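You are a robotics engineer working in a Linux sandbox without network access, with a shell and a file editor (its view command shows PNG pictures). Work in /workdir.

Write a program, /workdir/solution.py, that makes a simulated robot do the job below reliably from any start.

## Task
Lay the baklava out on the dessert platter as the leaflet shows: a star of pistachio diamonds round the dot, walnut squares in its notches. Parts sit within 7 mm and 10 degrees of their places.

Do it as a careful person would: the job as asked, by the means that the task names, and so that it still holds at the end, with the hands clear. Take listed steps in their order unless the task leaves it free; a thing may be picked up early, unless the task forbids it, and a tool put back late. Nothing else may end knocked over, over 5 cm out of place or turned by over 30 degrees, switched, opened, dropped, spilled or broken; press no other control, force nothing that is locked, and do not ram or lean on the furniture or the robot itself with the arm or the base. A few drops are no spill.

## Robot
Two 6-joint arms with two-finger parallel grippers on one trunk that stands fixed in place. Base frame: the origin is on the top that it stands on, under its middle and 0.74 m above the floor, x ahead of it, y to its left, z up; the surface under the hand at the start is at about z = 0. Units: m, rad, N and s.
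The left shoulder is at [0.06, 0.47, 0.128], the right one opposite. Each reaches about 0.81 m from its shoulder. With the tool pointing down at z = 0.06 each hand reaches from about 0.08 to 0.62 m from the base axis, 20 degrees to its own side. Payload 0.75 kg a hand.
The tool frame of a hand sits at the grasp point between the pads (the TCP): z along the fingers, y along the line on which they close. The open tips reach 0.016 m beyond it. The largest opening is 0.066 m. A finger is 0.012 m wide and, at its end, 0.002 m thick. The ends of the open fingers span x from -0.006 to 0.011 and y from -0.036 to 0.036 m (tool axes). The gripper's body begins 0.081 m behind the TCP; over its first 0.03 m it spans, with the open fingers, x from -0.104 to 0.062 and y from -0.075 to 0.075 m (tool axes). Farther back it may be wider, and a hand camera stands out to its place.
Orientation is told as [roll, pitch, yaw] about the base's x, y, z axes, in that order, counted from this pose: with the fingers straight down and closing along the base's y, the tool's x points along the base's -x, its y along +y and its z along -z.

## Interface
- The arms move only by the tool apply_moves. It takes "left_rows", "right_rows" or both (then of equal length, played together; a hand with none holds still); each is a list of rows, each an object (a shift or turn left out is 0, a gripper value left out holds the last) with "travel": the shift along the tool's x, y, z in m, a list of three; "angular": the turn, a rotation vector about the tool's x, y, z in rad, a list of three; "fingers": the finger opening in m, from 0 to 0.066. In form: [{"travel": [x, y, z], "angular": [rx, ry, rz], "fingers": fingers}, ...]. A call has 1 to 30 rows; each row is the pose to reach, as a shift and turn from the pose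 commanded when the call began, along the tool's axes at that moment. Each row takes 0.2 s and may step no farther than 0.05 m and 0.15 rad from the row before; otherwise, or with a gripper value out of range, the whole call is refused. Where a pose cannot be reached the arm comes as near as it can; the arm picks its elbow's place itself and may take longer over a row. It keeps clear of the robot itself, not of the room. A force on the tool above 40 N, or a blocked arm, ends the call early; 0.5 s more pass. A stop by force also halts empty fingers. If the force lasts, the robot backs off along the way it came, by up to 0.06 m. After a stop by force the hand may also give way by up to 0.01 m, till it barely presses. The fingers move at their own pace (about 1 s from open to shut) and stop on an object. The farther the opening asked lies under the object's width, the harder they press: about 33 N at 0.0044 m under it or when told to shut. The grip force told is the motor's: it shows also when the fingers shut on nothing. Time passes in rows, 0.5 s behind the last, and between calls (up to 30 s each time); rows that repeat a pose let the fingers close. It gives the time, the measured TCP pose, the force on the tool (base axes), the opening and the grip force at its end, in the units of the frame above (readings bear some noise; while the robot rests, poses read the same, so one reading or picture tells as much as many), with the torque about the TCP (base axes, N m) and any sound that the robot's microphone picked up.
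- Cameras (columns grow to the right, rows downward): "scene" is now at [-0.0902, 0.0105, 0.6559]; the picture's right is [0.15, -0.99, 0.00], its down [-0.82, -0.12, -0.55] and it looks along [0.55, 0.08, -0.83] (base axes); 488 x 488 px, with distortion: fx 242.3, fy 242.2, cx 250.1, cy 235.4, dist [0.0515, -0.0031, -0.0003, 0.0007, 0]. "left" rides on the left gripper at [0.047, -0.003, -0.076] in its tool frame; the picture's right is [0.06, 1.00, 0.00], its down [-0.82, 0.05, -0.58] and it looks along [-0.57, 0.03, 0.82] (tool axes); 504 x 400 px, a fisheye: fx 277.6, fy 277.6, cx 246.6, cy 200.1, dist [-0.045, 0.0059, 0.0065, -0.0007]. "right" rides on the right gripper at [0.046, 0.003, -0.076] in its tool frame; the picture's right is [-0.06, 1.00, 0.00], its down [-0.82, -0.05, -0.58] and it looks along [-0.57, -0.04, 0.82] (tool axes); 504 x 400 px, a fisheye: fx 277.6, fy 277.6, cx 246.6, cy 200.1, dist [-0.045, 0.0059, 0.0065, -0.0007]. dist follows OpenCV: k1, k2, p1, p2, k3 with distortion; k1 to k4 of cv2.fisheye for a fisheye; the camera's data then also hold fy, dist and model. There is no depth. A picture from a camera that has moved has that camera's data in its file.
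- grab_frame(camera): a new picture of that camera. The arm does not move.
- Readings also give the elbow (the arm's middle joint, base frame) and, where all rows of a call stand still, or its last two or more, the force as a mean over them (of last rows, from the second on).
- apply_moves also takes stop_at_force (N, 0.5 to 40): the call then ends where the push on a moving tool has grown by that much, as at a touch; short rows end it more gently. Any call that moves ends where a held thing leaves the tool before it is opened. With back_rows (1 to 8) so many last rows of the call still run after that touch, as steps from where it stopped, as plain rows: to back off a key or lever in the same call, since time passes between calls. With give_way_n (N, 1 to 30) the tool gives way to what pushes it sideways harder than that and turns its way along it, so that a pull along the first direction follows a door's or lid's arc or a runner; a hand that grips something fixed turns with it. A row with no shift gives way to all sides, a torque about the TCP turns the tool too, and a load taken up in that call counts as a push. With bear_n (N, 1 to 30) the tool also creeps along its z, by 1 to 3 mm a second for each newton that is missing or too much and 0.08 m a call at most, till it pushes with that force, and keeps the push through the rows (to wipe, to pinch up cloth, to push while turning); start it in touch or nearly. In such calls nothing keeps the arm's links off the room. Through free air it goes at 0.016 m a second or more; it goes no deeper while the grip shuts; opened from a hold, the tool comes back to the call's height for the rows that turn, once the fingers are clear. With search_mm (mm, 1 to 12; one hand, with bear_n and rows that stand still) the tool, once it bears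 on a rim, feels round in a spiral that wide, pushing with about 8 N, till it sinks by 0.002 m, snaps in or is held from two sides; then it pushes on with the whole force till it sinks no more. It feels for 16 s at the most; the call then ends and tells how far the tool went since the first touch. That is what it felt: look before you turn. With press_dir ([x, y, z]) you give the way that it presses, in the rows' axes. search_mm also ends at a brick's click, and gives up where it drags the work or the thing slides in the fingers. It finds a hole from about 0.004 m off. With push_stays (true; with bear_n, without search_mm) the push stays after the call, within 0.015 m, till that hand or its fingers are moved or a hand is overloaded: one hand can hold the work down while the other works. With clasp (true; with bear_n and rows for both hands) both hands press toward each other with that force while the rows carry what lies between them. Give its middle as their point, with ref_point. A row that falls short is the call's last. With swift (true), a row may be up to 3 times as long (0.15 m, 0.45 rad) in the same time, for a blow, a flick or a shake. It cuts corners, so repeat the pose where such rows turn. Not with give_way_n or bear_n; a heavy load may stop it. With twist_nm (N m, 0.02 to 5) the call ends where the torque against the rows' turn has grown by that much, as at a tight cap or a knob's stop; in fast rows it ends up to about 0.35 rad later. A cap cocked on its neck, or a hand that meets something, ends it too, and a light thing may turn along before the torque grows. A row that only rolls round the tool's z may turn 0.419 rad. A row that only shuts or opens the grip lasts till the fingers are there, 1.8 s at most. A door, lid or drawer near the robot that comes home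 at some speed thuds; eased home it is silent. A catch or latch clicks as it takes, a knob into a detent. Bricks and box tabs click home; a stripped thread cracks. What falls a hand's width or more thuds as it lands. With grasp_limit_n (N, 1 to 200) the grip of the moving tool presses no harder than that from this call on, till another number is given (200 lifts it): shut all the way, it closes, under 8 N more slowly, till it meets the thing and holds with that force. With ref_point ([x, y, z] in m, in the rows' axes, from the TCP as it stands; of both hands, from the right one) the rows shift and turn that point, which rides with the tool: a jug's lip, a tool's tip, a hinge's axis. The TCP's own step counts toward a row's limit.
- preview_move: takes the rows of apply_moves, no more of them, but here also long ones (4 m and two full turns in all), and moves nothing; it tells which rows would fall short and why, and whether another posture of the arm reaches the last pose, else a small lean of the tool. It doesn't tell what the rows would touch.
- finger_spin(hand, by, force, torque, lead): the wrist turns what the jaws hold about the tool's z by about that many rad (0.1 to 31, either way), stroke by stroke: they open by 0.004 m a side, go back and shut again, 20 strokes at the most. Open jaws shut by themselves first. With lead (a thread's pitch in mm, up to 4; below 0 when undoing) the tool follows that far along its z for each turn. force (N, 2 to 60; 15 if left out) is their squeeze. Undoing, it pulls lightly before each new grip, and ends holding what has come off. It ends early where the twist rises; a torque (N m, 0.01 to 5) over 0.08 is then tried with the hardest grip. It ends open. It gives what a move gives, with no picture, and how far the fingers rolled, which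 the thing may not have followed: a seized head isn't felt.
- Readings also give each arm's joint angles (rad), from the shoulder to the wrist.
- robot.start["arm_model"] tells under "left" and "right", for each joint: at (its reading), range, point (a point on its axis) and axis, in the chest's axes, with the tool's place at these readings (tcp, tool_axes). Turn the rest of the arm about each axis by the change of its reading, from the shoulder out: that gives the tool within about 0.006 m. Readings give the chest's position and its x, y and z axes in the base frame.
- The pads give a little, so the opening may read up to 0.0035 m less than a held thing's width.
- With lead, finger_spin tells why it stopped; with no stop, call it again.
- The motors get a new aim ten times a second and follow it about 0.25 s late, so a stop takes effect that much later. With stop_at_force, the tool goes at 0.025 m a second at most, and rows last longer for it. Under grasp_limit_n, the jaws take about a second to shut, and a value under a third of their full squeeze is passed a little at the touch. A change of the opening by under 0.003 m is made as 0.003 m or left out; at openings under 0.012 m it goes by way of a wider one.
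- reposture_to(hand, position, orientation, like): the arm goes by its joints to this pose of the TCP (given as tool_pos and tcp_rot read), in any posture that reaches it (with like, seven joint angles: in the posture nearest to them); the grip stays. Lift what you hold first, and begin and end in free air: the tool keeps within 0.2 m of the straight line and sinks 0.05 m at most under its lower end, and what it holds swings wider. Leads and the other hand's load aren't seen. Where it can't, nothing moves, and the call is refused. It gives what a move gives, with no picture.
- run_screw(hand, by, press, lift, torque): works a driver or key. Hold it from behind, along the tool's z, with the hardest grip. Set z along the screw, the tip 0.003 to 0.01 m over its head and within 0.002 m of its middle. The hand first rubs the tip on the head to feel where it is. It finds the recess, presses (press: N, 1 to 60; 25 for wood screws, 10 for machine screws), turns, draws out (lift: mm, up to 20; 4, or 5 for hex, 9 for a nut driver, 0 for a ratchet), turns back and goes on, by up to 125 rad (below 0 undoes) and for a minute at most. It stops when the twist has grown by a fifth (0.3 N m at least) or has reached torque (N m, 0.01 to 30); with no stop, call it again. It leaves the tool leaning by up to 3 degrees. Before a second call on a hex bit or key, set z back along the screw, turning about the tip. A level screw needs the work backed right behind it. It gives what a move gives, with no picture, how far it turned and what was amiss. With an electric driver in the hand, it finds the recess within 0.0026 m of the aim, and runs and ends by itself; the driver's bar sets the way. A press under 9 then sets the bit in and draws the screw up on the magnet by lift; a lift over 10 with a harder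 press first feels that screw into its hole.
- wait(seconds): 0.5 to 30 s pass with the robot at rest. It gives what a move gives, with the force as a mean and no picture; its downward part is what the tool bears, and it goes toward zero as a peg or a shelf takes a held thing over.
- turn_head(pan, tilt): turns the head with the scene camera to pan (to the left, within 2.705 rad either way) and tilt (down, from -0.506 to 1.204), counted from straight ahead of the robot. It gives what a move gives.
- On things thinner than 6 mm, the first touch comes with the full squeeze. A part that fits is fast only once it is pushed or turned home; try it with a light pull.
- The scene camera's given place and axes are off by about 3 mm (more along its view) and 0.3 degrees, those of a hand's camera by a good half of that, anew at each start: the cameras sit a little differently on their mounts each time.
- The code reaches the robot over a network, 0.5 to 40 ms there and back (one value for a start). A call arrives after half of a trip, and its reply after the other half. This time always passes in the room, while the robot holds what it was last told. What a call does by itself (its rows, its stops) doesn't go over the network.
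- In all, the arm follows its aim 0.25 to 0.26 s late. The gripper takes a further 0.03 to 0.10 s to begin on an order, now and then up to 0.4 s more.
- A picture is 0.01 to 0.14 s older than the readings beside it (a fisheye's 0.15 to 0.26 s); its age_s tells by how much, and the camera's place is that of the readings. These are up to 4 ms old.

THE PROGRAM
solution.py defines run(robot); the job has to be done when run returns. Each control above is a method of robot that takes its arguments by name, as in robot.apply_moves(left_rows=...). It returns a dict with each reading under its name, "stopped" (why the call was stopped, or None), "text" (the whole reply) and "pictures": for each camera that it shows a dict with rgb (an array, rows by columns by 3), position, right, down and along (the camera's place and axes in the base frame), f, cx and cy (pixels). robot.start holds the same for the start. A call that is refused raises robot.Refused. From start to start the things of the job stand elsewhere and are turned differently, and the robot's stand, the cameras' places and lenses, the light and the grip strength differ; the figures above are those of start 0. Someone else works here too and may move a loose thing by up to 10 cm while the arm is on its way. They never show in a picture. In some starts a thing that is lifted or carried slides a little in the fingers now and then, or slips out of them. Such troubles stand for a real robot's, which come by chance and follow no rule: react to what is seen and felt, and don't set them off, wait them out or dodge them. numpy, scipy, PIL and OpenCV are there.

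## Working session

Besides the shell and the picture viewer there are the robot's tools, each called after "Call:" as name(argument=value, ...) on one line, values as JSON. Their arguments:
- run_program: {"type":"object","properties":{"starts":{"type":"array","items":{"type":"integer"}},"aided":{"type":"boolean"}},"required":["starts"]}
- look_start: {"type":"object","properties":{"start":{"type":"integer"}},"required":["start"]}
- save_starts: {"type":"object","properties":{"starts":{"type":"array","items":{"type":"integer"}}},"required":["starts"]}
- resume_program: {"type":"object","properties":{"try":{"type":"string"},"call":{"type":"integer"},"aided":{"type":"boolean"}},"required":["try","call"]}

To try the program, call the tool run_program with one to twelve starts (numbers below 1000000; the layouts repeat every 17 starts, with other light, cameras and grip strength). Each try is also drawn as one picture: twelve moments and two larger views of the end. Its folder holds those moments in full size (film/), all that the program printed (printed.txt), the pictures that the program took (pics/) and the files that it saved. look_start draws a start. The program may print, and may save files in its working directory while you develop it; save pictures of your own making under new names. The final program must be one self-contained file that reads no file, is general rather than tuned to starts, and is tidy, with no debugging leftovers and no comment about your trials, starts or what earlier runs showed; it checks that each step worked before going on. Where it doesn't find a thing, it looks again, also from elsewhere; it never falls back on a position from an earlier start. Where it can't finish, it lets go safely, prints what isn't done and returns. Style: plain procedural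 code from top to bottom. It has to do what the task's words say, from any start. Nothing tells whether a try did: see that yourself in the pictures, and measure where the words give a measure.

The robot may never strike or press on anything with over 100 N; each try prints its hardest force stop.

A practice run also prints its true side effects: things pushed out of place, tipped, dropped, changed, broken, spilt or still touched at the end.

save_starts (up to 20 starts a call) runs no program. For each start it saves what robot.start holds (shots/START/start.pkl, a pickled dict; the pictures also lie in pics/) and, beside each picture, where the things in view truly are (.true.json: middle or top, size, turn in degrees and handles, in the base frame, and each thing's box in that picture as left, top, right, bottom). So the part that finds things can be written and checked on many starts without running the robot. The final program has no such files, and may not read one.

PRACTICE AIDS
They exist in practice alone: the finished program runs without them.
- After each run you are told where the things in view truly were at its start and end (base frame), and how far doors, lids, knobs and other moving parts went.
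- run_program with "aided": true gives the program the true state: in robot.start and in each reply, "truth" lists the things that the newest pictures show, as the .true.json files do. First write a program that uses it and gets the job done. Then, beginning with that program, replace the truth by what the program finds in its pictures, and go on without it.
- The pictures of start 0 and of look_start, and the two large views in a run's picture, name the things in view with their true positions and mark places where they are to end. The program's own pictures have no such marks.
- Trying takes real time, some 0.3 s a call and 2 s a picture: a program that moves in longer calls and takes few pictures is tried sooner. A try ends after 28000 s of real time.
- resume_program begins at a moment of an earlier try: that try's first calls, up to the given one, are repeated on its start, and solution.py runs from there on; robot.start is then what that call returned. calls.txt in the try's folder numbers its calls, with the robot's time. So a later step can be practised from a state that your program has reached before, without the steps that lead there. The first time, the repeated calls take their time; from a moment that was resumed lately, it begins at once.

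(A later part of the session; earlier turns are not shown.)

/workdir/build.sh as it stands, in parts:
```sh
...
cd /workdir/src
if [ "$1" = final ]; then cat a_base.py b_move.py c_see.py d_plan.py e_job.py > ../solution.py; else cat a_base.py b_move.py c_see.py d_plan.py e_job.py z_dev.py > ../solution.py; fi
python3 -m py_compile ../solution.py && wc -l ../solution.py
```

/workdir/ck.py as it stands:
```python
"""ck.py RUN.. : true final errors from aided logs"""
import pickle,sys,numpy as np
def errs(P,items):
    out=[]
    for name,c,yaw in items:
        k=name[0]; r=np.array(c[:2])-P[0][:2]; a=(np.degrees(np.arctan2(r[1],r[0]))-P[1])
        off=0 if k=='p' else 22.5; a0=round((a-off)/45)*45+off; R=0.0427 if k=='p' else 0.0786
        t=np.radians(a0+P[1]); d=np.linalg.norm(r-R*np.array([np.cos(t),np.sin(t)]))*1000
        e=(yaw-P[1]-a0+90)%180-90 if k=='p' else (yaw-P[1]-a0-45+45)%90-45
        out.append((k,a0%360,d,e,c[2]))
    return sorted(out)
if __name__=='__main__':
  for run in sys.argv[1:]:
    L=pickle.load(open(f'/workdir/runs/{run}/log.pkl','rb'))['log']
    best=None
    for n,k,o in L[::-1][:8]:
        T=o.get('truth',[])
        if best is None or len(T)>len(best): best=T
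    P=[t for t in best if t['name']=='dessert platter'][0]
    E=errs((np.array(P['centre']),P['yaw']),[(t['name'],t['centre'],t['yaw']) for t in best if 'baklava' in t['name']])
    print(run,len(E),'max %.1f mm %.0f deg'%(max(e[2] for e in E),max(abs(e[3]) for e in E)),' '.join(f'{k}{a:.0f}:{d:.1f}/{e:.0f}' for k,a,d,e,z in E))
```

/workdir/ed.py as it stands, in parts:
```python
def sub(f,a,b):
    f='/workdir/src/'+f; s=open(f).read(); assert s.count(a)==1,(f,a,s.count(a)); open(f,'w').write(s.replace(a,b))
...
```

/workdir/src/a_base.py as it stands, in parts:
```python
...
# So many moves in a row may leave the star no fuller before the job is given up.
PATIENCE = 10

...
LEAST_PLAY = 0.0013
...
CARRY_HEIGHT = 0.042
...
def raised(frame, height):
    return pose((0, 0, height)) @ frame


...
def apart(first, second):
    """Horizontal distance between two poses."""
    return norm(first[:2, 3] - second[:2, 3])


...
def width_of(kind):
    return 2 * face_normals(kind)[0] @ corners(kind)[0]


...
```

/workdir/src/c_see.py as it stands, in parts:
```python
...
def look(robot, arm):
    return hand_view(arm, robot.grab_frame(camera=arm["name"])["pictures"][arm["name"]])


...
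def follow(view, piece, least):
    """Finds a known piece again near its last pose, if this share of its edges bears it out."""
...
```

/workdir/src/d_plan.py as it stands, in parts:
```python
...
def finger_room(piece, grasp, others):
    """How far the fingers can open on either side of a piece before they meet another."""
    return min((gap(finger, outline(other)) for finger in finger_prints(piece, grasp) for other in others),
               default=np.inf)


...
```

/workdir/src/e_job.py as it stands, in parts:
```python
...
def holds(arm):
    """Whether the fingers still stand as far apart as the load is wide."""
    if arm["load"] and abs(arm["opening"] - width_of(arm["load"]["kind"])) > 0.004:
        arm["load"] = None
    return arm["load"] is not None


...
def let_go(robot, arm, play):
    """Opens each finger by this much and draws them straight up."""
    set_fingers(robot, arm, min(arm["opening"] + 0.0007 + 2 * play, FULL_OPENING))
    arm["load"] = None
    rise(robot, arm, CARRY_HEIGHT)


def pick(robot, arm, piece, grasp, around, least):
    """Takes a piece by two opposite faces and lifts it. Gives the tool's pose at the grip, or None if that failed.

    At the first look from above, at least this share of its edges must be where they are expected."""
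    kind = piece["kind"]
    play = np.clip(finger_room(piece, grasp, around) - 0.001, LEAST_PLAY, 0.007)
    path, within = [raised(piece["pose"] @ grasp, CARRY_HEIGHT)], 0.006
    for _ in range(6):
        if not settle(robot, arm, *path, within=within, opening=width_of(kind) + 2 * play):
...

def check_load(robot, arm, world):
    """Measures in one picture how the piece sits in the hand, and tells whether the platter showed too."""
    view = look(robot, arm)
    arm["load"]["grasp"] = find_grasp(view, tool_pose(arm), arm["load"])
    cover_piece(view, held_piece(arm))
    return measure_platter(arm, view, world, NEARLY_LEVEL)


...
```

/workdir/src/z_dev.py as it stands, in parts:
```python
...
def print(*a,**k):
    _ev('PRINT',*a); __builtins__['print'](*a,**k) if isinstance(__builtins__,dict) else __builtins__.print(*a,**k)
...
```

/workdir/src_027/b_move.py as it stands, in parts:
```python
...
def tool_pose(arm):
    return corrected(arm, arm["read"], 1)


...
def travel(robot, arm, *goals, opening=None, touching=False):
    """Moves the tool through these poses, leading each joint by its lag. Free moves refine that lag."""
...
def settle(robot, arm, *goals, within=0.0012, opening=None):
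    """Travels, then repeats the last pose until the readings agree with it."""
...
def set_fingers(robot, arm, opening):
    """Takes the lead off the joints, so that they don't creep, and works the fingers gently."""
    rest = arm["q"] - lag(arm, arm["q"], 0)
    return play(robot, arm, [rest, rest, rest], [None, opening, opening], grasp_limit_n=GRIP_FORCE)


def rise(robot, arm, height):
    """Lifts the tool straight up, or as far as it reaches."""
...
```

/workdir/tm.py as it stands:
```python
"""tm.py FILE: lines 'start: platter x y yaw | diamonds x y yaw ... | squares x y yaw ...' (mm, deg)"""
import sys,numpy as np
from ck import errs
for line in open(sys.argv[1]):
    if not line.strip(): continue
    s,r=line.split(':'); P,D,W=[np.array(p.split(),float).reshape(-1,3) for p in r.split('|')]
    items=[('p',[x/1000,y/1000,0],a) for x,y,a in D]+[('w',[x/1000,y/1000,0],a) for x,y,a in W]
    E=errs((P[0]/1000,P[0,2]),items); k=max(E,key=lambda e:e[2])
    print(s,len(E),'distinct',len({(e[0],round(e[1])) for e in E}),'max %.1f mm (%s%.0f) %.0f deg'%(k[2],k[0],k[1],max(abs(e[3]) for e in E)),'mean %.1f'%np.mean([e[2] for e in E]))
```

```bash
cd /workdir && sed -n 420,490p src/e_job.py; cat src/d_plan.py; cat src/z_dev.py
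```

```text
            return *among_laid(world, piece), place
    return None


def move_piece(robot, arms, world, piece, around, place):
    """Takes a piece to its place, or to where the other hand can.
    A piece that can't be gripped as it was thought to lie is examined from close by."""
    others = without(world["laid"], on_platter(world, piece))
    for least in (0.9, 0.5):
        plan = plan_move(arms, world, piece, around, place, others)
        if plan:
            arm, grasp, landing = plan
            world["arm"] = arm
            take_turn(robot, arms, arm)
            origin = pick(robot, arm, piece, grasp, around, least)
            if origin is not None:
                world["laid"] = others
                if holds(arm) and not put_down(robot, arms, arm, world, landing) and holds(arm):
                    put_back(robot, arm, origin)
                return
        piece = least > 0.5 and examine(robot, arms, piece["pose"], [piece["kind"]], around)
        if not piece:
            return


def lay_out(robot, arms, world):
    """Moves piece after piece, looking the platter over each time. Gives why it stopped short, or None.

    A piece that has just filled its place is touched up once, while it is still easy to get at."""
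    fewest, idle, move = np.inf, 0, None
    while survey(robot, arms, world["arm"], world):
        lacking = len(open_places(world["laid"]))
        move = move and lacking < fewest and touch_up(world, move[2])
        fewest, idle = (lacking, 0) if lacking < fewest else (fewest, idle + 1)
        if not (lacking or move):
            return "some pastry on the platter can't be made out" if world["unclear"] else None
        if idle == PATIENCE:
            return "the next piece can't be found or laid"
        move = move or next_move(robot, arms, world)
        if move:
            move_piece(robot, arms, world, *move)
    return "the platter can't be found"


def run(robot):
    arms = [make_arm(robot, name) for name in ("left", "right")]
    world = {"platter": level(0, 0, 0), "source": level(0, 0, 0), "arm": arms[0], "laid": [], "unclear": 0,
             "supply": {kind: [] for kind in HALF_DIAGONALS}, "failed": []}
    for arm in arms:
        set_aim(robot, arm, park_pose(arm))
    spot_platter(robot, arms, world)
    if all(calibrate(robot, arms, arm, world) for arm in arms[::-1]):
        world["first platter"] = world["platter"]
        trouble = lay_out(robot, arms, world)
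    else:
        trouble = "a hand's camera doesn't make out the platter and the fingers"
    take_turn(robot, arms, None)
    if trouble is None:
        print("Done: all 16 pieces lie in their places.")
        return
    print(f"Not done: {trouble}.")
    for kind in HALF_DIAGONALS:
        lacking = sum(place["kind"] == kind for place in open_places(world["laid"]))
        print(f"{lacking} of the 8 {kind} pieces are not in their places.")
# ---------------------------------------------------------------- planning

def spot(kind, radius, direction, turn=0.0):
    """A piece's pose on the platter, in the platter's frame."""
    frame = level(0, 0, 0, np.radians(direction)) @ level(radius, 0, PIECE_HEIGHT, np.radians(turn))
    return {"kind": kind, "pose": frame}


def places():
    return [dict(spot(kind, radius, direction), step=step)
            for step, (kind, radius, directions) in enumerate(STEPS) for direction in directions]


def handover_spots(kind):
    """Spots in the star's notches where a piece can wait, askew, for the other hand."""
    return [spot(kind, radius, 22.5 + 45 * notch, turn) for notch in range(8)
            for radius, turn in {"pistachio": [(0.095, 90), (0.08, 90)], "walnut": [(0.093, 45)]}[kind]]


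def in_base(world, piece):
    return dict(piece, pose=world["platter"] @ piece["pose"])


def on_platter(world, piece):
    return dict(piece, pose=inv(world["platter"]) @ piece["pose"])


def off_place(piece, place):
    """How far (m) and by how much (rad) a piece lies off a place."""
    turn = wrap(yaw_of(piece["pose"]) - yaw_of(place["pose"]), SYMMETRY[place["kind"]])
    return apart(piece["pose"], place["pose"]), abs(turn)


def lies_flat(piece, most_tilt=0.1):
    """Whether a piece on the platter stands on its floor, neither leaning nor on top of others."""
    return tilt_of(piece["pose"]) < most_tilt and piece["pose"][2, 3] < PIECE_HEIGHT + 0.01


def fills(piece, place, tolerance=PLACE_TOLERANCE):
    return piece["kind"] == place["kind"] and lies_flat(piece) and all(np.less(off_place(piece, place), tolerance))


def open_places(laid):
    return [place for place in places() if not any(fills(piece, place) for piece in laid)]


def strays(laid):
    return [piece for piece in laid if not any(fills(piece, place) for place in places())]


def nearest_place(piece):
    return min((place for place in places() if place["kind"] == piece["kind"]),
               key=lambda place: apart(piece["pose"], place["pose"]))


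def without(pieces, piece):
    return [other for other in pieces if not coincide(other, piece)]


def grasp_pose(kind, face, lean):
    """The tool's pose in the piece's frame: the pads on this face and the opposite one, at their middle."""
    normal = face_normals(kind)[face]
    facing = level(0, 0, -GRIP_DEPTH / 2, np.arctan2(normal[1], normal[0]) - np.pi / 2)
    return facing @ pose(turn=(0, -lean, 0)) @ TOOL_DOWN @ pose((-PAD_X, 0, GRIP_DEPTH / 2 - TIP_Z))


def finger_prints(piece, grasp):
    """The room that the two fingers take beside a piece, at the height of its top."""
    tips = apply(grasp, TIP_CORNERS)
    edges = np.array([[-0.23, 0, -1], [0.23, 0, -1]]) @ grasp[:3, :3].T
    lengths = -tips[:, 2:] / edges[:, 2:]
    across = unit(grasp[:3, 1] * [1, 1, 0])
    ends = tips + lengths * edges
    ends -= np.outer(ends @ across, across)
    near = width_of(piece["kind"]) / 2
    far = near + TIP_THICKNESS + FINGER_TAPER * lengths.max()
    return [apply(piece["pose"], np.vstack([ends + near * way, ends[::-1] + far * way]))[:, :2]
            for way in (across, -across)]


def finger_room(piece, grasp, others):
    """How far the fingers can open on either side of a piece before they meet another."""
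    return min((gap(finger, outline(other)) for finger in finger_prints(piece, grasp) for other in others),
               default=np.inf)


def body_room(piece, others, shifts=np.zeros(2)):
    room = np.full(shifts.shape[:-1], 0.02)
    for other in others:
        room = np.minimum(room, gap(outline(piece), outline(other), shifts))
    return room


def eased(place, others):
    """The place, shifted just enough to keep the piece clear of the others."""
    shifts = np.mgrid[-16:17, -16:17].reshape(2, -1).T * MOST_SHIFT / 16
    shifts = shifts[norm(shifts, axis=1) <= MOST_SHIFT]
    lack = np.maximum(BODY_ROOM - body_room(place, others, shifts), 0)
    cost = norm(shifts - LOOSENESS * place["pose"][:2, 3], axis=1) ** 2 + 8 * lack ** 2
    shift = np.r_[shifts[cost.argmin()], 0]
    return dict(place, pose=pose(shift) @ place["pose"], shift=shift)


def has_room(place, others):
    return body_room(eased(place, others), others) > 0.0005


def drawn_in(landing):
    """An eased place with only a little of its shift left, for a piece that is in between its neighbours."""
    surplus = 1 - LASTING_SHIFT / max(norm(landing["shift"]), LASTING_SHIFT)
    return dict(landing, pose=pose(-surplus * landing["shift"]) @ landing["pose"])


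def cheapest(options):
    """Of (cost, choice) pairs the one that costs least; (inf, None) if none can be done."""
    return min([(np.inf, None), *options], key=lambda option: option[0])


def reach_cost(arm, tool, spare):
    """Infinite where the hand can't both hover over this pose and come down to it, clear of the pieces."""
    if apply(tool, BODY_CORNERS)[:, 2].min() < FLOOR_Z + PIECE_HEIGHT + 0.008:
        return np.inf
    if not (in_reach(arm, tool, spare) and in_reach(arm, raised(tool, CARRY_HEIGHT), spare)):
        return np.inf
    return 0.1 * abs(roll_of(arm, tool)) + 2000 * max(norm(wrist_offset(arm, tool)) - 0.555, 0) ** 2


def landing_cost(arm, world, tool, spare):
    """The reach cost of a tool pose in the platter's frame, and more for each time that one like it failed."""
    failures = sum(apart(tool, failed) < 0.02 and norm(turn_of(inv(tool) @ failed)) < 0.5 for failed in world["failed"])
    return reach_cost(arm, world["platter"] @ tool, spare) + 0.4 * failures


def best_landing(arm, world, place, grasp, spare):
    """The best way round to set a piece that is held so down at a place: (cost, the piece as it will stand)."""
    landings = [dict(place, pose=place["pose"] @ level(0, 0, 0, turn))
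                for turn in np.arange(0, 2 * np.pi - 0.01, SYMMETRY[place["kind"]])]
    return cheapest((landing_cost(arm, world, landing["pose"] @ grasp, spare), landing) for landing in landings)


def best_grasp(arm, world, piece, around, place, leans=LEANS):
    """The best grasp with which this arm takes a piece, from among those around it, to a place: (cost, grasp)."""
    options = []
    for lean in leans:
        for face in range(4):
            grasp = grasp_pose(piece["kind"], face, lean)
            cost = 4 * abs(lean) + reach_cost(arm, piece["pose"] @ grasp, 0.006)
            if cost < cheapest(options)[0]:
                cost += 200 * max(0.004 - finger_room(piece, grasp, around), 0)
                options.append((cost + best_landing(arm, world, place, grasp, 0.006)[0], grasp))
    return cheapest(options)


def free_spots(kind, others, place):
    """The handover spots that are free, and clear of the place that is to be filled."""
    return [waiting for waiting in handover_spots(kind) if body_room(waiting, [*others, place]) > 0.002]


def plan_move(arms, world, piece, around, place, others):
    """How a piece gets on its way to a place: (arm, grasp, where it is set down), or None.

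    If no grasp reaches both with ease, it is first set down on the platter, to be taken anew from there."""
    options = []
    for arm in arms:
        cost, grasp = best_grasp(arm, world, piece, around, place)
        options.append((cost - HANDOVER_COST, (arm, grasp, place)))
    beside = [in_base(world, other) for other in others]
    for giver in arms:
        for waiting in free_spots(piece["kind"], others, place):
            if cheapest(options)[0] > 0 and body_room(in_base(world, waiting), [piece]) > 0:
                cost, grasp = best_grasp(giver, world, piece, around, waiting, ALL_LEANS)
                if cost < cheapest(options)[0]:
                    cost += min(best_grasp(taker, world, in_base(world, waiting), beside, place)[0] for taker in arms)
                    options.append((cost, (giver, grasp, waiting)))
    return cheapest(options)[1]


def way_round(arm, world, landing, goal):
    """The tool's poses up to a goal over the landing. They lead round the laid pieces rather than over them."""
    ring = apply(world["platter"], np.vstack([0.12 * circle(16), 0.16 * circle(16)]))
    stops = [pose((*(point - goal[:3, 3])[:2], 0)) @ goal for point in ring]
    stops = [stop for stop in stops if in_reach(arm, stop, 0.015) and abs(roll_of(arm, stop) - roll_of(arm, goal)) < 1]
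    stops = [tool_pose(arm), *stops, goal]
    shifts = np.array([(stop - goal)[:2, 3] for stop in stops])
    legs = np.linspace(shifts[:, None], shifts, 24)
    over = body_room(in_base(world, landing), [in_base(world, piece) for piece in world["laid"]], legs) < -0.006
    costs = 0.06 + norm(legs[-1] - legs[0], axis=-1) * (1 + 8 * over.mean(0))
    before = dijkstra(costs, indices=0, return_predecessors=True)[1]
    way = [len(stops) - 1]
    while before[way[0]] > 0:
        way.insert(0, before[way[0]])
    return [stops[index] for index in way]


def due_places(world):
    """The open places of the leaflet's first unfinished step, from the far side to the near one."""
    todo = open_places(world["laid"])
    return sorted((place for place in todo if place["step"] == todo[0]["step"]),
                  key=lambda place: -apart(in_base(world, place)["pose"], world["source"]))


def move_on_platter(world):
    """The piece on the platter to move before a new one is fetched, and its place; or None.

    First comes a piece that lies askew, then a stray that the step can use, then one that is in the way."""
    laid, due = world["laid"], due_places(world)
    for piece in sorted(laid, key=lambda piece: -piece["pose"][2, 3]):
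        if not lies_flat(piece):
            clear = [place for place in [*due, *handover_spots(piece["kind"])] if has_room(place, laid)]
            choices = [*clear, *open_places(laid), nearest_place(piece)]
            return piece, next(place for place in choices if place["kind"] == piece["kind"])
    pairs = [(stray, place) for place in due for stray in strays(laid)
             if stray["kind"] == place["kind"] and has_room(place, without(laid, stray))]
    if pairs:
        return min(pairs, key=lambda pair: not fills(*pair, ROUGH_TOLERANCE))
    if any(has_room(place, laid) for place in due):
        return None
    neighbours = [piece for piece in laid if not coincide(nearest_place(piece), due[0])] or laid
    blocker = min(neighbours, key=lambda piece: body_room(piece, due[:1]))
    return blocker, nearest_place(blocker)




# ================= dev only =================
import pickle as _pk, time as _tm, traceback as _tb
_LOG=[]; _EV=[]; _T=[0.0]
def _ev(*a):
    s=' '.join(str(x) for x in a); _EV.append((len(_LOG),s))
def print(*a,**k):
    _ev('PRINT',*a); __builtins__['print'](*a,**k) if isinstance(__builtins__,dict) else __builtins__.print(*a,**k)
class _Proxy:
    def __init__(s,r):
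        s.r=r; s.start=dict(r.start); s.Refused=r.Refused
        if not {'left','right'}<=set(s.start.get('pictures',{})):
            s.start.update(r.wait(seconds=0.5)); s.start['pictures']={h:r.grab_frame(camera=h)['pictures'][h] for h in ('left','right')}
    def __getattr__(s,n):
        def f(**k):
            try: o=getattr(s.r,n)(**k)
            except s.Refused as e: print('REFUSED',n,str(e)[:200]); raise
            _LOG.append((n,k,o)); _T[0]=o.get('time_s',_T[0]); return o
        return f
def _mm(T): return np.round(T[:3,3]*1000,1).tolist()
def _wrap(name,fmt):
    g=globals(); f=g[name]
    def w(*a,**k):
        o=f(*a,**k)
        try:
            t=fmt(o,*a,**k)
            if t: _ev(name,t)
        except Exception as e: _ev(name,'fmt error',repr(e))
        return o
    g[name]=w
def _deg(v): return np.round(np.degrees(v),1).tolist()
def _f_travel(o,robot,arm,*goals,**k):
    m=tool_pose(arm)
    return f"{arm['name']} {o} goal {_mm(goals[-1])} err {np.round((m-goals[-1])[:3,3]*1000,1).tolist()} rot {_deg(turn_of(m@inv(goals[-1])))} w {arm['opening']} t {_T[0]}"
_wrap('travel',_f_travel)
_wrap('recover',lambda o,r,arm:arm['name'])
_wrap('set_fingers',lambda o,r,arm,op:f"{op:.4f} -> {arm['opening']} at {_mm(tool_pose(arm))}")
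_wrap('calibrate_mount',lambda o,arm,p:f"{arm['name']} {o} {_mm(arm['mount'])}")
_wrap('measure_platter',lambda o,arm,v,w,s:f"{arm['name']} {o} {_mm(w['platter'])} yaw {np.degrees(yaw_of(w['platter'])):.1f} tilt {_deg(arm['tilt'][:2])} drop {arm['drop']*1000:.1f}")
_wrap('find_grasp',lambda o,v,t,l:f"{_mm(inv(o))} moved {np.round(difference(inv(o),inv(l['grasp']))[[0,1,2,4]]*[1000,1000,1000,57.3],1).tolist()}")
_wrap('confirm',lambda o,r,a,w,p,ot:None if o is p else 'ASKEW')
_wrap('follow',lambda o,v,p,l:'None' if o is None else f"s {o['support']:.2f} {_mm(o['pose'])} moved {np.round((o['pose']-p['pose'])[:3,3]*1000,1).tolist()} rot {_deg(turn_of(o['pose']@inv(p['pose'])))} n {_deg(o['pose'][:2,2])}")
def _laid(w):
    out=[]
    for p in w['laid']:
        d,t=min((off_place(p,pl) for pl in places() if pl['kind']==p['kind']))
        out.append(f"{p['kind'][0]}{np.degrees(np.arctan2(p['pose'][1,3],p['pose'][0,3]))%360:.0f}:{d*1000:.1f}/{np.degrees(t):.0f}")
    return f"n={len(out)} unclear {w['unclear']} yaw {np.degrees(yaw_of(w['platter'])):.1f} "+' '.join(sorted(out))
_W={}
def _f_survey(o,r,arms,arm,w):
    _W['w']=w; _W['arms']=arms; return f"{o} {_laid(w)}"
_wrap('survey',_f_survey)
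_wrap('find_supply',lambda o,r,a,w,k:f"{k} {None if o[0] is None else _mm(o[0]['pose'])} around {len(o[1])}")
_wrap('plan_move',lambda o,arms,w,p,ar,pl,ot:'None' if o is None else f"{o[0]['name']} lean {np.degrees(np.arcsin(o[1][2,0])):.0f} place {_mm(pl['pose'])} {'direct' if o[2] is pl else 'via '+str(_mm(o[2]['pose']))}")
_wrap('examine',lambda o,r,a,n,k,kn:f"at {_mm(n)[:2]} "+('None' if o is None else f"{o['kind']} s {o['support']:.2f} {_mm(o['pose'])} tilt {np.degrees(tilt_of(o['pose'])):.0f}"))
_wrap('find_askew',lambda o,*a:str([(f['kind'][0],round(float(f['support']),2),np.round(_mm(f['pose'])).astype(int).tolist(),round(np.degrees(tilt_of(f['pose'])))) for f in o[:3]]))
_wrap('pastry_blobs',lambda o,*a:str([_mm(b)[:2] for b in o]) if o else None)
_wrap('pick',lambda o,*a:str(o is not None))
_wrap('touch_up',lambda o,*a:'yes' if o else None)
_wrap('put_back',lambda o,*a:'!')
_wrap('hover',lambda o,r,arms,arm,w,pl,tw:'None' if o is None else f"shift {np.round((o['pose']-pl['pose'])[:2,3]*1000,1).tolist()} body {body_room(o,w['laid'])*1000:.1f} finger {min(99,finger_room(o,arm['load']['grasp'],w['laid'])*1000):.0f} depth {-apply(arm['load']['grasp'],(PAD_X,0,TIP_Z))[2]*1000:.1f}")
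_wrap('left_to_go',lambda o,*a:f"{o[0]*1000:.1f} {o[1]*1000:.1f}")
for _n in ('slip_in','lower_to_floor','lower_to_tops'): _wrap(_n,lambda o,*a:str(o))
_wrap('let_go',lambda o,*a:'.')
_run=run
def run(robot):
    t0=_tm.process_time()
    robot=_Proxy(robot)
    try: _run(robot)
    except Exception: print(_tb.format_exc())
    for n,k,o in _LOG:
        for p in o.get('pictures',{}).values(): p['rgb']=cv2.imencode('.png',p['rgb'])[1] if not globals().get('_REPLAY') else p['rgb']
    if not globals().get('_REPLAY'): _pk.dump(dict(start=robot.start,log=_LOG),open('log.pkl','wb'))
    open(globals().get('_REPLAY') or 'events.txt','w').write('\n'.join(f'{i} {s}' for i,s in _EV)+'\n')
    print('calls',len(_LOG),'pics',sum(n=='grab_frame' for n,_,_ in _LOG),'sim',_T[0],'cpu',round(_tm.process_time()-t0),'stops',[(i+1,o['stopped'][:40]) for i,(_,_,o) in enumerate(_LOG) if o.get('stopped')])
    if _W: print(_laid(_W['w']))
```

```bash
cd /workdir && sed -n '/^ *7[01] /,/^ *10[89] /p' runs/028_start55/events.txt | cut -c1-220 | head -120; head -5 runs/028_start55/events.txt
```

```text
70 travel right True goal [368.1, -74.9, 137.3] err [0.3, -0.3, -0.7] rot [-0.2, 0.1, -0.2] w 0.0655 t 1043.9
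71 find_askew [('p', 1.0, [367, -72, 38], 4), ('p', 1.0, [367, -71, 36], 2), ('p', 1.0, [367, -71, 36], 2)]
71 examine at [364.0, -68.2] pistachio s 1.00 [366.9, -72.1, 37.6] tilt 4
71 survey True n=14 unclear 0 yaw -1.4 p128:6.8/1 p182:1.9/1 p225:0.8/1 p271:1.6/1 p313:1.8/0 p359:0.8/1 p46:3.0/0 p88:2.2/2 w110:3.2/0 w203:3.4/1 w22:1.5/1 w293:3.6/1 w337:2.5/1 w69:2.8/1
71 plan_move right lean 0 place [-30.2, 30.2, 25.6] direct
72 travel right True goal [312.2, -70.8, 85.7] err [-0.6, 0.4, 1.3] rot [-0.0, -0.0, 0.2] w 0.0314 t 1052.8
73 follow s 1.00 [310.8, -70.0, 33.9] moved [2.1, -0.8, 0.1] rot [-0.2, 0.0, -1.1] n [0.0, 0.1]
74 travel right True goal [314.3, -71.6, 57.8] err [0.0, -0.6, -0.9] rot [-0.0, 0.3, 0.2] w 0.0314 t 1055.5
75 follow s 1.00 [311.4, -69.7, 33.3] moved [0.6, 0.3, -0.6] rot [-0.1, 0.1, -0.2] n [0.2, 0.2]
76 travel right True goal [314.9, -71.3, 43.2] err [1.7, 2.8, 6.6] rot [0.9, -0.5, 0.3] w 0.0314 t 1057.7
77 travel right True goal [314.9, -71.3, 43.2] err [1.8, 3.2, 6.4] rot [1.0, -0.6, 0.1] w 0.0318 t 1059.1
78 travel right True goal [314.9, -71.3, 43.2] err [1.7, 3.1, 6.5] rot [1.0, -0.5, -0.3] w 0.0318 t 1060.4
79 follow s 0.98 [310.9, -67.1, 33.2] moved [-0.5, 2.6, -0.1] rot [-0.1, 0.1, -0.4] n [0.3, 0.4]
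80 travel right True goal [314.4, -68.7, 68.1] err [-0.5, -1.8, -4.4] rot [-0.8, 0.3, 0.1] w 0.0314 t 1063.0
81 travel right True goal [314.4, -68.7, 68.1] err [-0.6, 0.8, 0.6] rot [0.1, 0.2, -0.2] w 0.0314 t 1064.3
82 follow s 1.00 [309.6, -67.4, 34.2] moved [-1.4, -0.3, 1.1] rot [-0.1, 0.1, 0.3] n [0.4, 0.5]
83 travel right True goal [313.0, -69.0, 58.1] err [-1.1, -1.9, -5.3] rot [-0.7, 0.4, -0.0] w 0.0314 t 1066.5
84 travel right True goal [313.0, -69.0, 58.1] err [-0.2, -0.2, 0.6] rot [-0.3, 0.3, -0.0] w 0.0314 t 1067.8
85 follow s 1.00 [310.0, -67.7, 33.4] moved [0.4, -0.3, -0.8] rot [-0.1, 0.1, -0.1] n [0.5, 0.6]
86 travel right True goal [313.5, -69.3, 43.3] err [1.1, 1.0, 6.6] rot [0.3, -0.2, 0.0] w 0.0311 t 1070.1
87 travel right True goal [313.5, -69.3, 43.3] err [1.6, 1.4, 6.3] rot [0.6, -0.5, 0.1] w 0.0314 t 1071.4
88 travel right True goal [313.5, -69.3, 43.3] err [1.6, 1.7, 6.5] rot [0.8, -0.6, -0.2] w 0.0314 t 1072.8
89 follow s 0.81 [313.4, -64.8, 34.2] moved [3.4, 2.9, 0.8] rot [-0.2, -0.0, 0.6] n [0.5, 0.8]
90 travel right True goal [315.1, -67.6, 91.8] err [-1.1, -1.1, 0.3] rot [-0.0, 0.3, 0.4] w 0.0314 t 1075.0
90 pick False
91 travel right True goal [320.1, -470.1, 220.0] err [0.5, -0.8, -1.0] rot [-0.1, 1.3, -0.4] w 0.0314 t 1079.1
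92 travel right True goal [307.5, -77.0, 137.3] err [-2.6, 0.3, -5.4] rot [-0.4, 0.5, -0.2] w 0.0655 t 1083.3
93 find_askew [('p', 1.0, [310, -69, 35], 7), ('p', 1.0, [310, -69, 34], 9), ('p', 1.0, [310, -69, 35], 8)]
94 travel right True goal [313.4, -75.5, 137.3] err [0.6, -0.2, -3.0] rot [-0.6, 0.3, 0.1] w 0.0655 t 1090.0
95 find_askew [('p', 1.0, [310, -68, 32], 1), ('p', 1.0, [310, -68, 33], 2), ('p', 1.0, [310, -68, 32], 1)]
95 examine at [308.7, -69.2] pistachio s 1.00 [309.7, -67.8, 32.5] tilt 1
95 plan_move right lean 0 place [-30.2, 30.2, 25.6] direct
96 travel right True goal [313.2, -69.5, 84.4] err [-0.5, -2.0, -4.6] rot [-0.7, 0.4, 0.0] w 0.0314 t 1099.0
97 follow s 0.98 [309.8, -67.5, 34.4] moved [0.1, 0.3, 1.9] rot [-0.2, -0.0, -0.7] n [0.3, -1.1]
98 travel right True goal [313.3, -69.2, 58.3] err [-0.2, -2.5, -2.3] rot [-0.4, 0.2, -0.2] w 0.0314 t 1101.3
99 travel right True goal [313.3, -69.2, 58.3] err [1.4, 0.0, 1.7] rot [-0.1, 0.1, -0.0] w 0.0314 t 1102.5
100 travel right True goal [313.3, -69.2, 58.3] err [0.3, -0.1, -0.0] rot [-0.1, 0.1, -0.1] w 0.0314 t 1103.6
101 follow s 0.97 [309.9, -67.5, 34.3] moved [0.1, -0.0, -0.1] rot [-0.2, 0.1, -0.4] n [0.4, -0.9]
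102 travel right True goal [313.5, -69.2, 44.2] err [-1.1, -1.1, -1.3] rot [-0.2, 0.2, 0.0] w 0.0314 t 1105.8
103 follow s 0.98 [310.2, -67.9, 34.1] moved [0.3, -0.4, -0.2] rot [-0.2, 0.0, -0.0] n [0.4, -0.7]
104 travel right True goal [313.8, -69.6, 44.0] err [-1.0, -0.1, -2.2] rot [-0.1, 0.3, -0.0] w 0.0314 t 1107.4
105 travel right True goal [313.8, -69.6, 44.0] err [0.4, 0.7, -0.3] rot [0.0, 0.1, -0.4] w 0.0314 t 1108.6
106 set_fingers 0.0000 -> 0.0278 at [313.6, -69.9, 44.1]
107 travel right True goal [313.6, -69.9, 86.1] err [0.1, -1.0, -2.7] rot [-0.3, 0.1, -0.2] w 0.0278 t 1112.3
107 pick True
108 travel right True goal [304.7, -69.9, 85.5] err [-1.1, -0.5, -2.2] rot [-0.3, 0.2, 0.0] w 0.0278 t 1113.7
3 travel left True goal [320.1, 469.9, 220.0] err [-0.0, -0.4, -0.1] rot [0.1, 0.4, -0.2] w 0.0318 t 878.8
4 travel right True goal [320.1, -470.1, 220.0] err [-0.2, -0.3, -1.0] rot [-0.1, 0.2, 0.1] w 0.0659 t 880.1
6 travel right True goal [333.6, -119.4, 142.4] err [-2.9, 2.7, -0.1] rot [0.1, 0.3, 0.2] w 0.0659 t 884.0
7 calibrate_mount right True [48.9, 3.0, -76.8]
7 measure_platter right True [331.7, -101.3, 8.0] yaw -2.3 tilt [-4.5, 0.3] drop 1.4
```

```bash
cd /workdir && ls runs | tr '\n' ' '; echo; for d in runs/024_* runs/026_* runs/027_*; do python3 - "$d" <<'E'
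import sys,re
d=sys.argv[1]
L=open(d+'/events.txt').read().split('\n')
pf=sum('pick False' in l for l in L); pt=sum('pick True' in l for l in L)
blocked=0
for i,l in enumerate(L):
    m=re.search(r'goal \[(.*?)\] err \[(.*?)\]',l)
    if m:
        g=eval(m.group(1)); e=eval(m.group(2))
        w=float(re.search(r' w ([0-9.]+)',l).group(1))
        if g[2]<47 and e[2]>4.5: blocked+=1
print(d,'pickT',pt,'pickF',pf,'blocked',blocked,'touch',sum('touch_up' in l for l in L),'putback',sum('put_back' in l for l in L), 'surveys',sum(' survey ' in l for l in L))
E
done
```

```text
002_start1 003_start4 004_start15 004_start9 005_start9 006_start9 007_start11 007_start15 007_start2 007_start5 008_start0 008_start1 008_start16 008_start5 009_start1 010_start1 010_start16 011_start0 011_start1 011_start16 012_start0 012_start16 013_start0 013_start1 014_start0 014_start1 014_start16 014_start3 014_start5 014_start8 015_start1 016_start1 017_start1 018_start1 019_start1 020_start1 021_start1 022_start4 023_start10 023_start11 023_start12 023_start13 023_start14 023_start15 023_start2 023_start4 023_start6 023_start7 023_start9 024_start17 024_start19 024_start20 024_start21 024_start22 024_start23 024_start24 024_start26 024_start28 024_start29 024_start31 024_start32 025_start20 026_start35 026_start37 026_start38 026_start39 026_start40 026_start41 026_start42 026_start44 026_start45 026_start47 026_start48 026_start50 027_start48 027_start51 027_start53 027_start54 027_start55 027_start56 027_start58 027_start60 027_start62 027_start63 027_start65 027_start66 028_start55 
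runs/024_start17 pickT 20 pickF 1 blocked 0 touch 0 putback 0 surveys 21
runs/024_start19 pickT 21 pickF 1 blocked 0 touch 0 putback 0 surveys 22
runs/024_start20 pickT 21 pickF 2 blocked 0 touch 0 putback 0 surveys 32
runs/024_start21 pickT 24 pickF 2 blocked 0 touch 0 putback 0 surveys 26
runs/024_start22 pickT 21 pickF 1 blocked 0 touch 0 putback 0 surveys 23
runs/024_start23 pickT 19 pickF 0 blocked 0 touch 0 putback 0 surveys 20
runs/024_start24 pickT 20 pickF 0 blocked 0 touch 0 putback 0 surveys 21
runs/024_start26 pickT 17 pickF 0 blocked 0 touch 0 putback 0 surveys 18
runs/024_start28 pickT 22 pickF 2 blocked 0 touch 0 putback 0 surveys 23
runs/024_start29 pickT 20 pickF 0 blocked 0 touch 0 putback 0 surveys 21
runs/024_start31 pickT 21 pickF 0 blocked 1 touch 0 putback 0 surveys 22
runs/024_start32 pickT 19 pickF 2 blocked 0 touch 0 putback 0 surveys 20
runs/026_start35 pickT 16 pickF 0 blocked 0 touch 0 putback 0 surveys 17
runs/026_start37 pickT 23 pickF 2 blocked 0 touch 0 putback 1 surveys 25
runs/026_start38 pickT 23 pickF 2 blocked 0 touch 1 putback 0 surveys 24
runs/026_start39 pickT 21 pickF 0 blocked 0 touch 0 putback 0 surveys 22
runs/026_start40 pickT 20 pickF 0 blocked 0 touch 0 putback 0 surveys 21
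runs/026_start41 pickT 21 pickF 2 blocked 0 touch 0 putback 0 surveys 22
runs/026_start42 pickT 23 pickF 1 blocked 0 touch 0 putback 0 surveys 24
runs/026_start44 pickT 22 pickF 0 blocked 0 touch 0 putback 0 surveys 23
runs/026_start45 pickT 22 pickF 0 blocked 0 touch 0 putback 0 surveys 23
runs/026_start47 pickT 19 pickF 1 blocked 0 touch 0 putback 0 surveys 20
runs/026_start48 pickT 0 pickF 0 blocked 0 touch 0 putback 0 surveys 0
runs/026_start50 pickT 20 pickF 0 blocked 0 touch 0 putback 0 surveys 21
runs/027_start48 pickT 20 pickF 1 blocked 0 touch 0 putback 0 surveys 22
runs/027_start51 pickT 19 pickF 1 blocked 0 touch 0 putback 0 surveys 21
runs/027_start53 pickT 21 pickF 1 blocked 0 touch 0 putback 0 surveys 22
runs/027_start54 pickT 22 pickF 0 blocked 0 touch 1 putback 0 surveys 23
runs/027_start55 pickT 24 pickF 2 blocked 0 touch 0 putback 0 surveys 25
runs/027_start56 pickT 25 pickF 0 blocked 0 touch 0 putback 0 surveys 26
runs/027_start58 pickT 22 pickF 0 blocked 0 touch 0 putback 0 surveys 23
runs/027_start60 pickT 17 pickF 0 blocked 0 touch 0 putback 0 surveys 18
runs/027_start62 pickT 22 pickF 0 blocked 0 touch 0 putback 0 surveys 23
runs/027_start63 pickT 22 pickF 2 blocked 0 touch 1 putback 0 surveys 24
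runs/027_start65 pickT 23 pickF 1 blocked 0 touch 2 putback 0 surveys 24
runs/027_start66 pickT 18 pickF 2 blocked 0 touch 0 putback 0 surveys 20
```

```bash
cd /workdir && cat show.py && python3 show.py 028_start55:75,79,85,89,101,103
```

```text
"""show.py run:call[,call..] ... -> v/a.png montage (raw pictures from log.pkl)"""
import sys,cv2,pickle,numpy as np
ims=[]
for a in sys.argv[1:]:
    run,calls=a.split(':')
    L=pickle.load(open(f'/workdir/runs/{run}/log.pkl','rb'))['log']
    for c in calls.split(','):
        i=int(c)-1
        while not L[i][2].get('pictures'): i-=1
        p=list(L[i][2]['pictures'].values())[0]
        im=cv2.resize(cv2.imdecode(p['rgb'],1)[...,::-1].copy(),(504,400))
        ims.append(cv2.putText(im,f'{run[-7:]} {i+1}',(5,390),0,0.6,(0,255,0),2))
n=4 if len(ims)>6 else 3 if len(ims)>4 else min(len(ims),2); ims+=[0*ims[0]]*(-len(ims)%n)
cv2.imwrite('/workdir/v/a.png',np.vstack([np.hstack(ims[i:i+n]) for i in range(0,len(ims),n)]))
```

View /workdir/v/a.png

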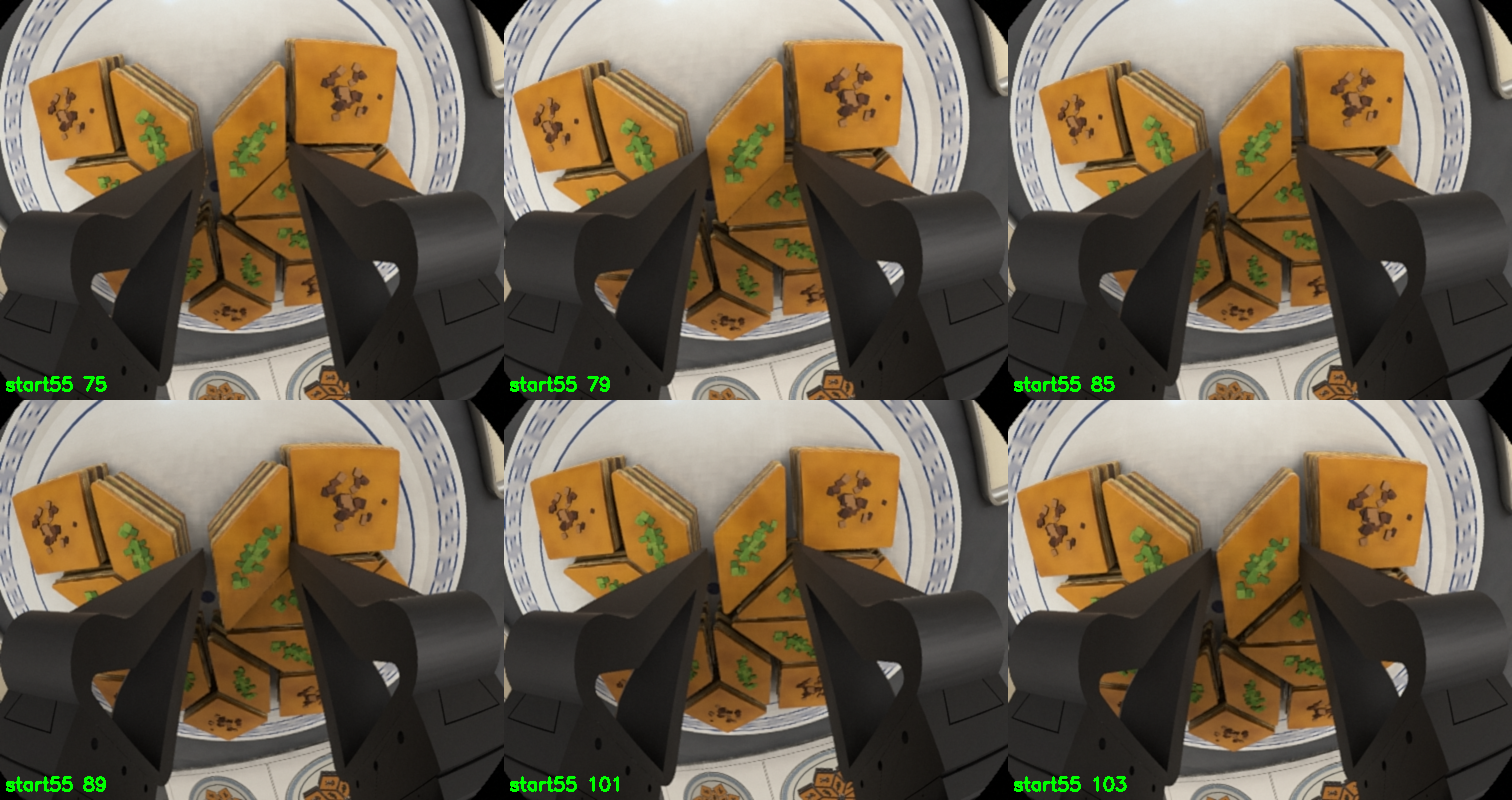

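```bash
cd /workdir && cp -r src src_028 && python3 - <<'E'
from ed import *
s=open('src/e_job.py').read()
a=s.index('def pick(robot'); b=s.index('def check_load(')
new='''def reach_down(robot, arm, piece, grasp, play, least):
    """Brings the open fingers down beside a piece, watching it on the way. Gives the tool's pose there, or None.

    At the first look from above, at least this share of its edges must be where they are expected.
    Fingers that land on a top rise and aim anew."""
    moved = settle(robot, arm, raised(piece["pose"] @ grasp, CARRY_HEIGHT), within=0.006,
                   opening=width_of(piece["kind"]) + 2 * play)
    for _ in range(9):
        piece, least = moved and follow(look(robot, arm), piece, least), 0.5
        if not piece:
            break
        goal = piece["pose"] @ grasp
        aside, above = apart(goal, tool_pose(arm)), tool_pose(arm)[2, 3] - goal[2, 3]
        line_up = raised(goal, 0.025), raised(goal, 0.014)
        if above < 0.005 and aside < 0.004:
            return goal if max(aside, abs(above)) < 0.0013 or settle(robot, arm, goal) else None
        if above < 0.009:
            moved = settle(robot, arm, raised(tool_pose(arm), 0.025 - above), *line_up)
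        elif above > 0.02 and (play < 0.005 or aside > 0.015):
            moved = settle(robot, arm, *line_up)
        else:
            moved = travel(robot, arm, raised(goal, min(above, 0.02)), goal, touching=True)
    return None


def pick(robot, arm, piece, grasp, around, least):
    """Takes a piece by two opposite faces and lifts it. Gives the tool's pose at the grip, or None if that failed."""
    play = np.clip(finger_room(piece, grasp, around) - 0.001, LEAST_PLAY, 0.007)
    origin = reach_down(robot, arm, piece, grasp, play, least)
    if origin is not None:
        arm["load"] = {"kind": piece["kind"], "grasp": grasp}
        if not (set_fingers(robot, arm, 0.0) and holds(arm)):
            let_go(robot, arm, play)
            return None
    rise(robot, arm, CARRY_HEIGHT)
    return origin


'''
open('src/e_job.py','w').write(s[:a]+new+s[b:])
sub('a_base.py','PATIENCE = 10','PATIENCE = 14')
E
python3 - <<'E'
import re,glob,numpy as np
# how large are the errors of the first descent to the grip, in past runs?
E=[]
for f in glob.glob('/workdir/runs/02[67]_*/events.txt'):
    L=open(f).read().split('\n')
    for i,l in enumerate(L):
        if ' follow ' in l and i+1<len(L):
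            m=re.search(r'goal \[(.*?)\] err \[(.*?)\]',L[i+1])
            z=re.search(r'\[([-0-9., ]+)\] moved',l)
            if m and z and i>0:
                g=eval(m.group(1)); e=eval(m.group(2)); p=eval(z.group(1))
                mp=re.search(r'goal \[(.*?)\]',L[i-1])
                if g[2]-p[2]<13 and mp and eval(mp.group(1))[2]-g[2]>8: E.append(e)
E=np.array(E); print(len(E)); 
print(np.percentile(np.hypot(E[:,0],E[:,1]),[50,90,99,100]),np.percentile(E[:,2],[0,1,10,50,90,99,100]))
E
cat build.sh; sed -n 1,400p src/c_see.py | head -5
```

```text
487
[0.92195445 1.90261888 3.01547438 3.76430604] [-2.8   -1.6   -0.7    0.3    1.4    2.814  4.2  ]
#!/bin/bash
cd /workdir/src
if [ "$1" = final ]; then cat a_base.py b_move.py c_see.py d_plan.py e_job.py > ../solution.py; else cat a_base.py b_move.py c_see.py d_plan.py e_job.py z_dev.py > ../solution.py; fi
python3 -m py_compile ../solution.py && wc -l ../solution.py
# ---------------------------------------------------------------- pictures

def camera_pose(picture):
    frame = pose(picture["position"])
    axes = np.array([picture["right"], picture["down"], picture["along"]]).T
```

```bash
cd /workdir && ./build.sh && awk 'length>120' src/a_base.py src/b_move.py src/c_see.py src/d_plan.py src/e_job.py
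```

```text
1607 ../solution.py
```

Call:
resume_program(try="027_start55", call=521)

```text
start 55: the program ran to its end; ended at 1328 s after 256 calls; force stops 0; side effects: none; picture: runs/029_start55/film.png
truly, at the start (base frame, m): dessert platter middle [0.335, -0.1, 0.008], turned -93.0 degrees; pistachio baklava middle [0.088, 0.255, 0.018], turned -91.0 degrees; pistachio baklava middle [0.083, 0.15, 0.018], turned -92.0 degrees; pistachio baklava middle [0.159, 0.256, 0.018], turned -96.0 degrees; pistachio baklava middle [0.159, 0.146, 0.018], turned -94.0 degrees; pistachio baklava middle [0.237, 0.254, 0.018], turned -87.0 degrees; pistachio baklava middle [0.232, 0.145, 0.018], turned -91.0 degrees; pistachio baklava middle [0.307, 0.252, 0.018], turned -91.0 degrees; pistachio baklava middle [0.308, 0.146, 0.018], turned -95.0 degrees; walnut baklava middle [0.223, -0.349, 0.018], turned -91.0 degrees; walnut baklava middle [0.226, -0.432, 0.018], turned -93.0 degrees; walnut baklava middle [0.294, -0.347, 0.018], turned -88.0 degrees; walnut baklava middle [0.297, -0.429, 0.018], turned -90.0 degrees; walnut baklava middle [0.369, -0.346, 0.018], turned -92.0 degrees; walnut baklava middle [0.372, -0.428, 0.018], turned -85.0 degrees; walnut baklava middle [0.443, -0.341, 0.018], turned -85.0 degrees
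truly, at the end (base frame, m): dessert platter middle [0.335, -0.1, 0.008], turned -93.0 degrees; pistachio baklava middle [0.304, -0.068, 0.022], turned -47.0 degrees; pistachio baklava middle [0.377, -0.104, 0.022], turned -2.0 degrees; pistachio baklava middle [0.369, -0.072, 0.022], turned -138.0 degrees; pistachio baklava middle [0.333, -0.144, 0.022], turned -93.0 degrees; pistachio baklava middle [0.303, -0.129, 0.022], turned -138.0 degrees; pistachio baklava middle [0.291, -0.1, 0.022], turned 178.0 degrees; pistachio baklava middle [0.363, -0.133, 0.022], turned 132.0 degrees; pistachio baklava middle [0.339, -0.056, 0.022], turned -93.0 degrees; walnut baklava middle [0.369, -0.026, 0.022], turned -71.0 degrees; walnut baklava middle [0.262, -0.065, 0.022], turned -70.0 degrees; walnut baklava middle [0.413, -0.072, 0.022], turned -26.0 degrees; walnut baklava middle [0.408, -0.137, 0.022], turned -160.0 degrees; walnut baklava middle [0.311, -0.02, 0.022], turned -22.0 degrees; walnut baklava middle [0.258, -0.128, 0.022], turned -26.0 degrees; walnut baklava middle [0.363, -0.178, 0.022], turned -24.0 degrees
Done: all 16 pieces lie in their places.
calls 253 pics 95 sim 1327.5 cpu 117 stops []
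n=16 unclear 0 yaw -1.8 p137:2.4/0 p182:2.3/1 p225:0.9/1 p270:2.3/0 p313:2.2/0 p355:3.7/0 p42:2.8/0 p87:2.0/1 w109:5.5/3 w157:3.0/0 w203:3.3/1 w22:4.1/1 w247:0.3/0 w292:3.3/1 w336:3.5/0 w67:3.5/0
```

```bash
cd /workdir && grep -E ' (survey|pick|plan_move|touch_up|confirm|put_back|slip_in|lower_to_tops|lower_to_floor) ' runs/029_start55/events.txt | cut -c1-230; cat > /tmp/t029.txt <<'E'
55: 335 -100 -93 | 304 -68 -47 377 -104 -2 369 -72 -138 333 -144 -93 303 -129 -138 291 -100 178 363 -133 132 339 -56 -93 | 369 -26 -71 262 -65 -70 413 -72 -26 408 -137 -160 311 -20 -22 258 -128 -26 363 -178 -24
E
python3 tm.py /tmp/t029.txt
```

```text
33 confirm ASKEW
37 survey True n=14 unclear 0 yaw -1.6 p132:2.1/0 p182:1.8/1 p225:0.6/1 p271:1.6/1 p313:1.8/1 p359:0.7/0 p45:3.4/1 p88:1.8/2 w111:2.8/0 w157:0.7/5 w203:3.3/1 w22:1.7/1 w292:3.5/1 w68:2.7/1
37 plan_move right lean 0 place [72.6, -30.1, 25.6] direct
41 pick False
46 plan_move right lean -8 place [72.6, -30.1, 25.6] direct
54 pick True
60 slip_in True
62 lower_to_tops True
66 survey True n=14 unclear 0 yaw -1.5 p129:5.8/0 p182:1.9/1 p225:0.6/1 p271:1.7/1 p313:1.9/0 p359:1.0/1 p46:2.9/1 p88:2.1/2 w110:3.0/1 w203:3.3/1 w22:1.9/1 w292:3.7/1 w336:3.6/0 w68:2.5/1
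70 plan_move right lean 0 place [-72.6, 30.1, 25.6] direct
70 plan_move right lean 0 place [-72.6, 30.1, 25.6] direct
76 pick True
81 slip_in True
83 lower_to_tops True
87 survey True n=15 unclear 0 yaw -1.7 p129:6.0/0 p181:2.3/2 p225:0.8/1 p271:1.5/1 p313:2.0/0 p359:1.0/1 p46:2.6/0 p88:2.5/3 w110:3.1/0 w157:2.3/0 w203:3.3/1 w22:2.0/1 w292:3.5/1 w336:3.4/0 w68:2.8/1
87 plan_move right lean 0 place [-30.2, 30.2, 25.6] direct
107 pick False
111 plan_move right lean 0 place [-30.2, 30.2, 25.6] direct
126 pick True
131 slip_in True
133 lower_to_tops True
141 survey True n=15 unclear 0 yaw -1.7 p137:2.3/0 p182:2.1/1 p225:0.9/1 p270:1.3/1 p312:2.2/1 p358:1.4/1 p46:2.7/0 p85:9.0/2 w110:4.8/4 w157:2.5/0 w203:3.3/1 w22:1.5/0 w292:3.4/1 w336:3.4/1 w68:4.2/0
141 plan_move right lean 0 place [0.0, 42.7, 25.6] direct
162 pick True
168 slip_in True
176 lower_to_tops True
180 survey True n=15 unclear 0 yaw -1.8 p137:2.4/0 p182:2.4/1 p225:1.0/1 p270:1.7/1 p312:2.4/0 p358:1.7/1 p42:5.4/0 p87:2.6/1 w110:5.4/3 w157:2.5/1 w203:3.3/1 w22:2.5/1 w292:3.5/1 w336:3.4/1 w68:7.9/1
180 plan_move right lean 0 place [30.1, 72.6, 25.6] direct
189 pick True
194 slip_in True
198 lower_to_tops True
202 survey True n=15 unclear 0 yaw -1.6 p137:2.4/0 p182:2.1/1 p225:1.0/1 p270:1.4/1 p312:2.4/0 p358:1.9/1 p43:6.3/1 p87:2.1/1 w109:5.6/4 w157:2.9/1 w203:3.4/1 w22:2.0/1 w292:3.4/1 w336:3.5/0 w68:3.0/2
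202 plan_move right lean 0 place [30.2, 30.2, 25.6] direct
213 pick True
218 slip_in True
220 lower_to_tops True
224 survey True n=15 unclear 0 yaw -1.6 p137:2.4/0 p182:2.3/1 p225:1.0/1 p270:1.5/1 p313:1.9/0 p355:3.6/0 p42:2.5/1 p87:2.2/1 w110:5.4/4 w157:2.6/0 w203:3.4/1 w22:4.2/1 w292:3.4/1 w336:3.5/1 w68:3.6/1
228 plan_move right lean 0 place [-30.1, -72.6, 25.6] direct
228 plan_move right lean 0 place [-30.1, -72.6, 25.6] direct
235 pick True
242 slip_in True
248 lower_to_tops True
252 survey True n=16 unclear 0 yaw -1.8 p137:2.4/0 p182:2.3/1 p225:0.9/1 p270:2.3/0 p313:2.2/0 p355:3.7/0 p42:2.8/0 p87:2.0/1 w109:5.5/3 w157:3.0/0 w203:3.3/1 w22:4.1/1 w247:0.3/0 w292:3.3/1 w336:3.5/0 w67:3.5/0
55 15 distinct 15 max 6.3 mm (w202) 4 deg mean 2.8
```

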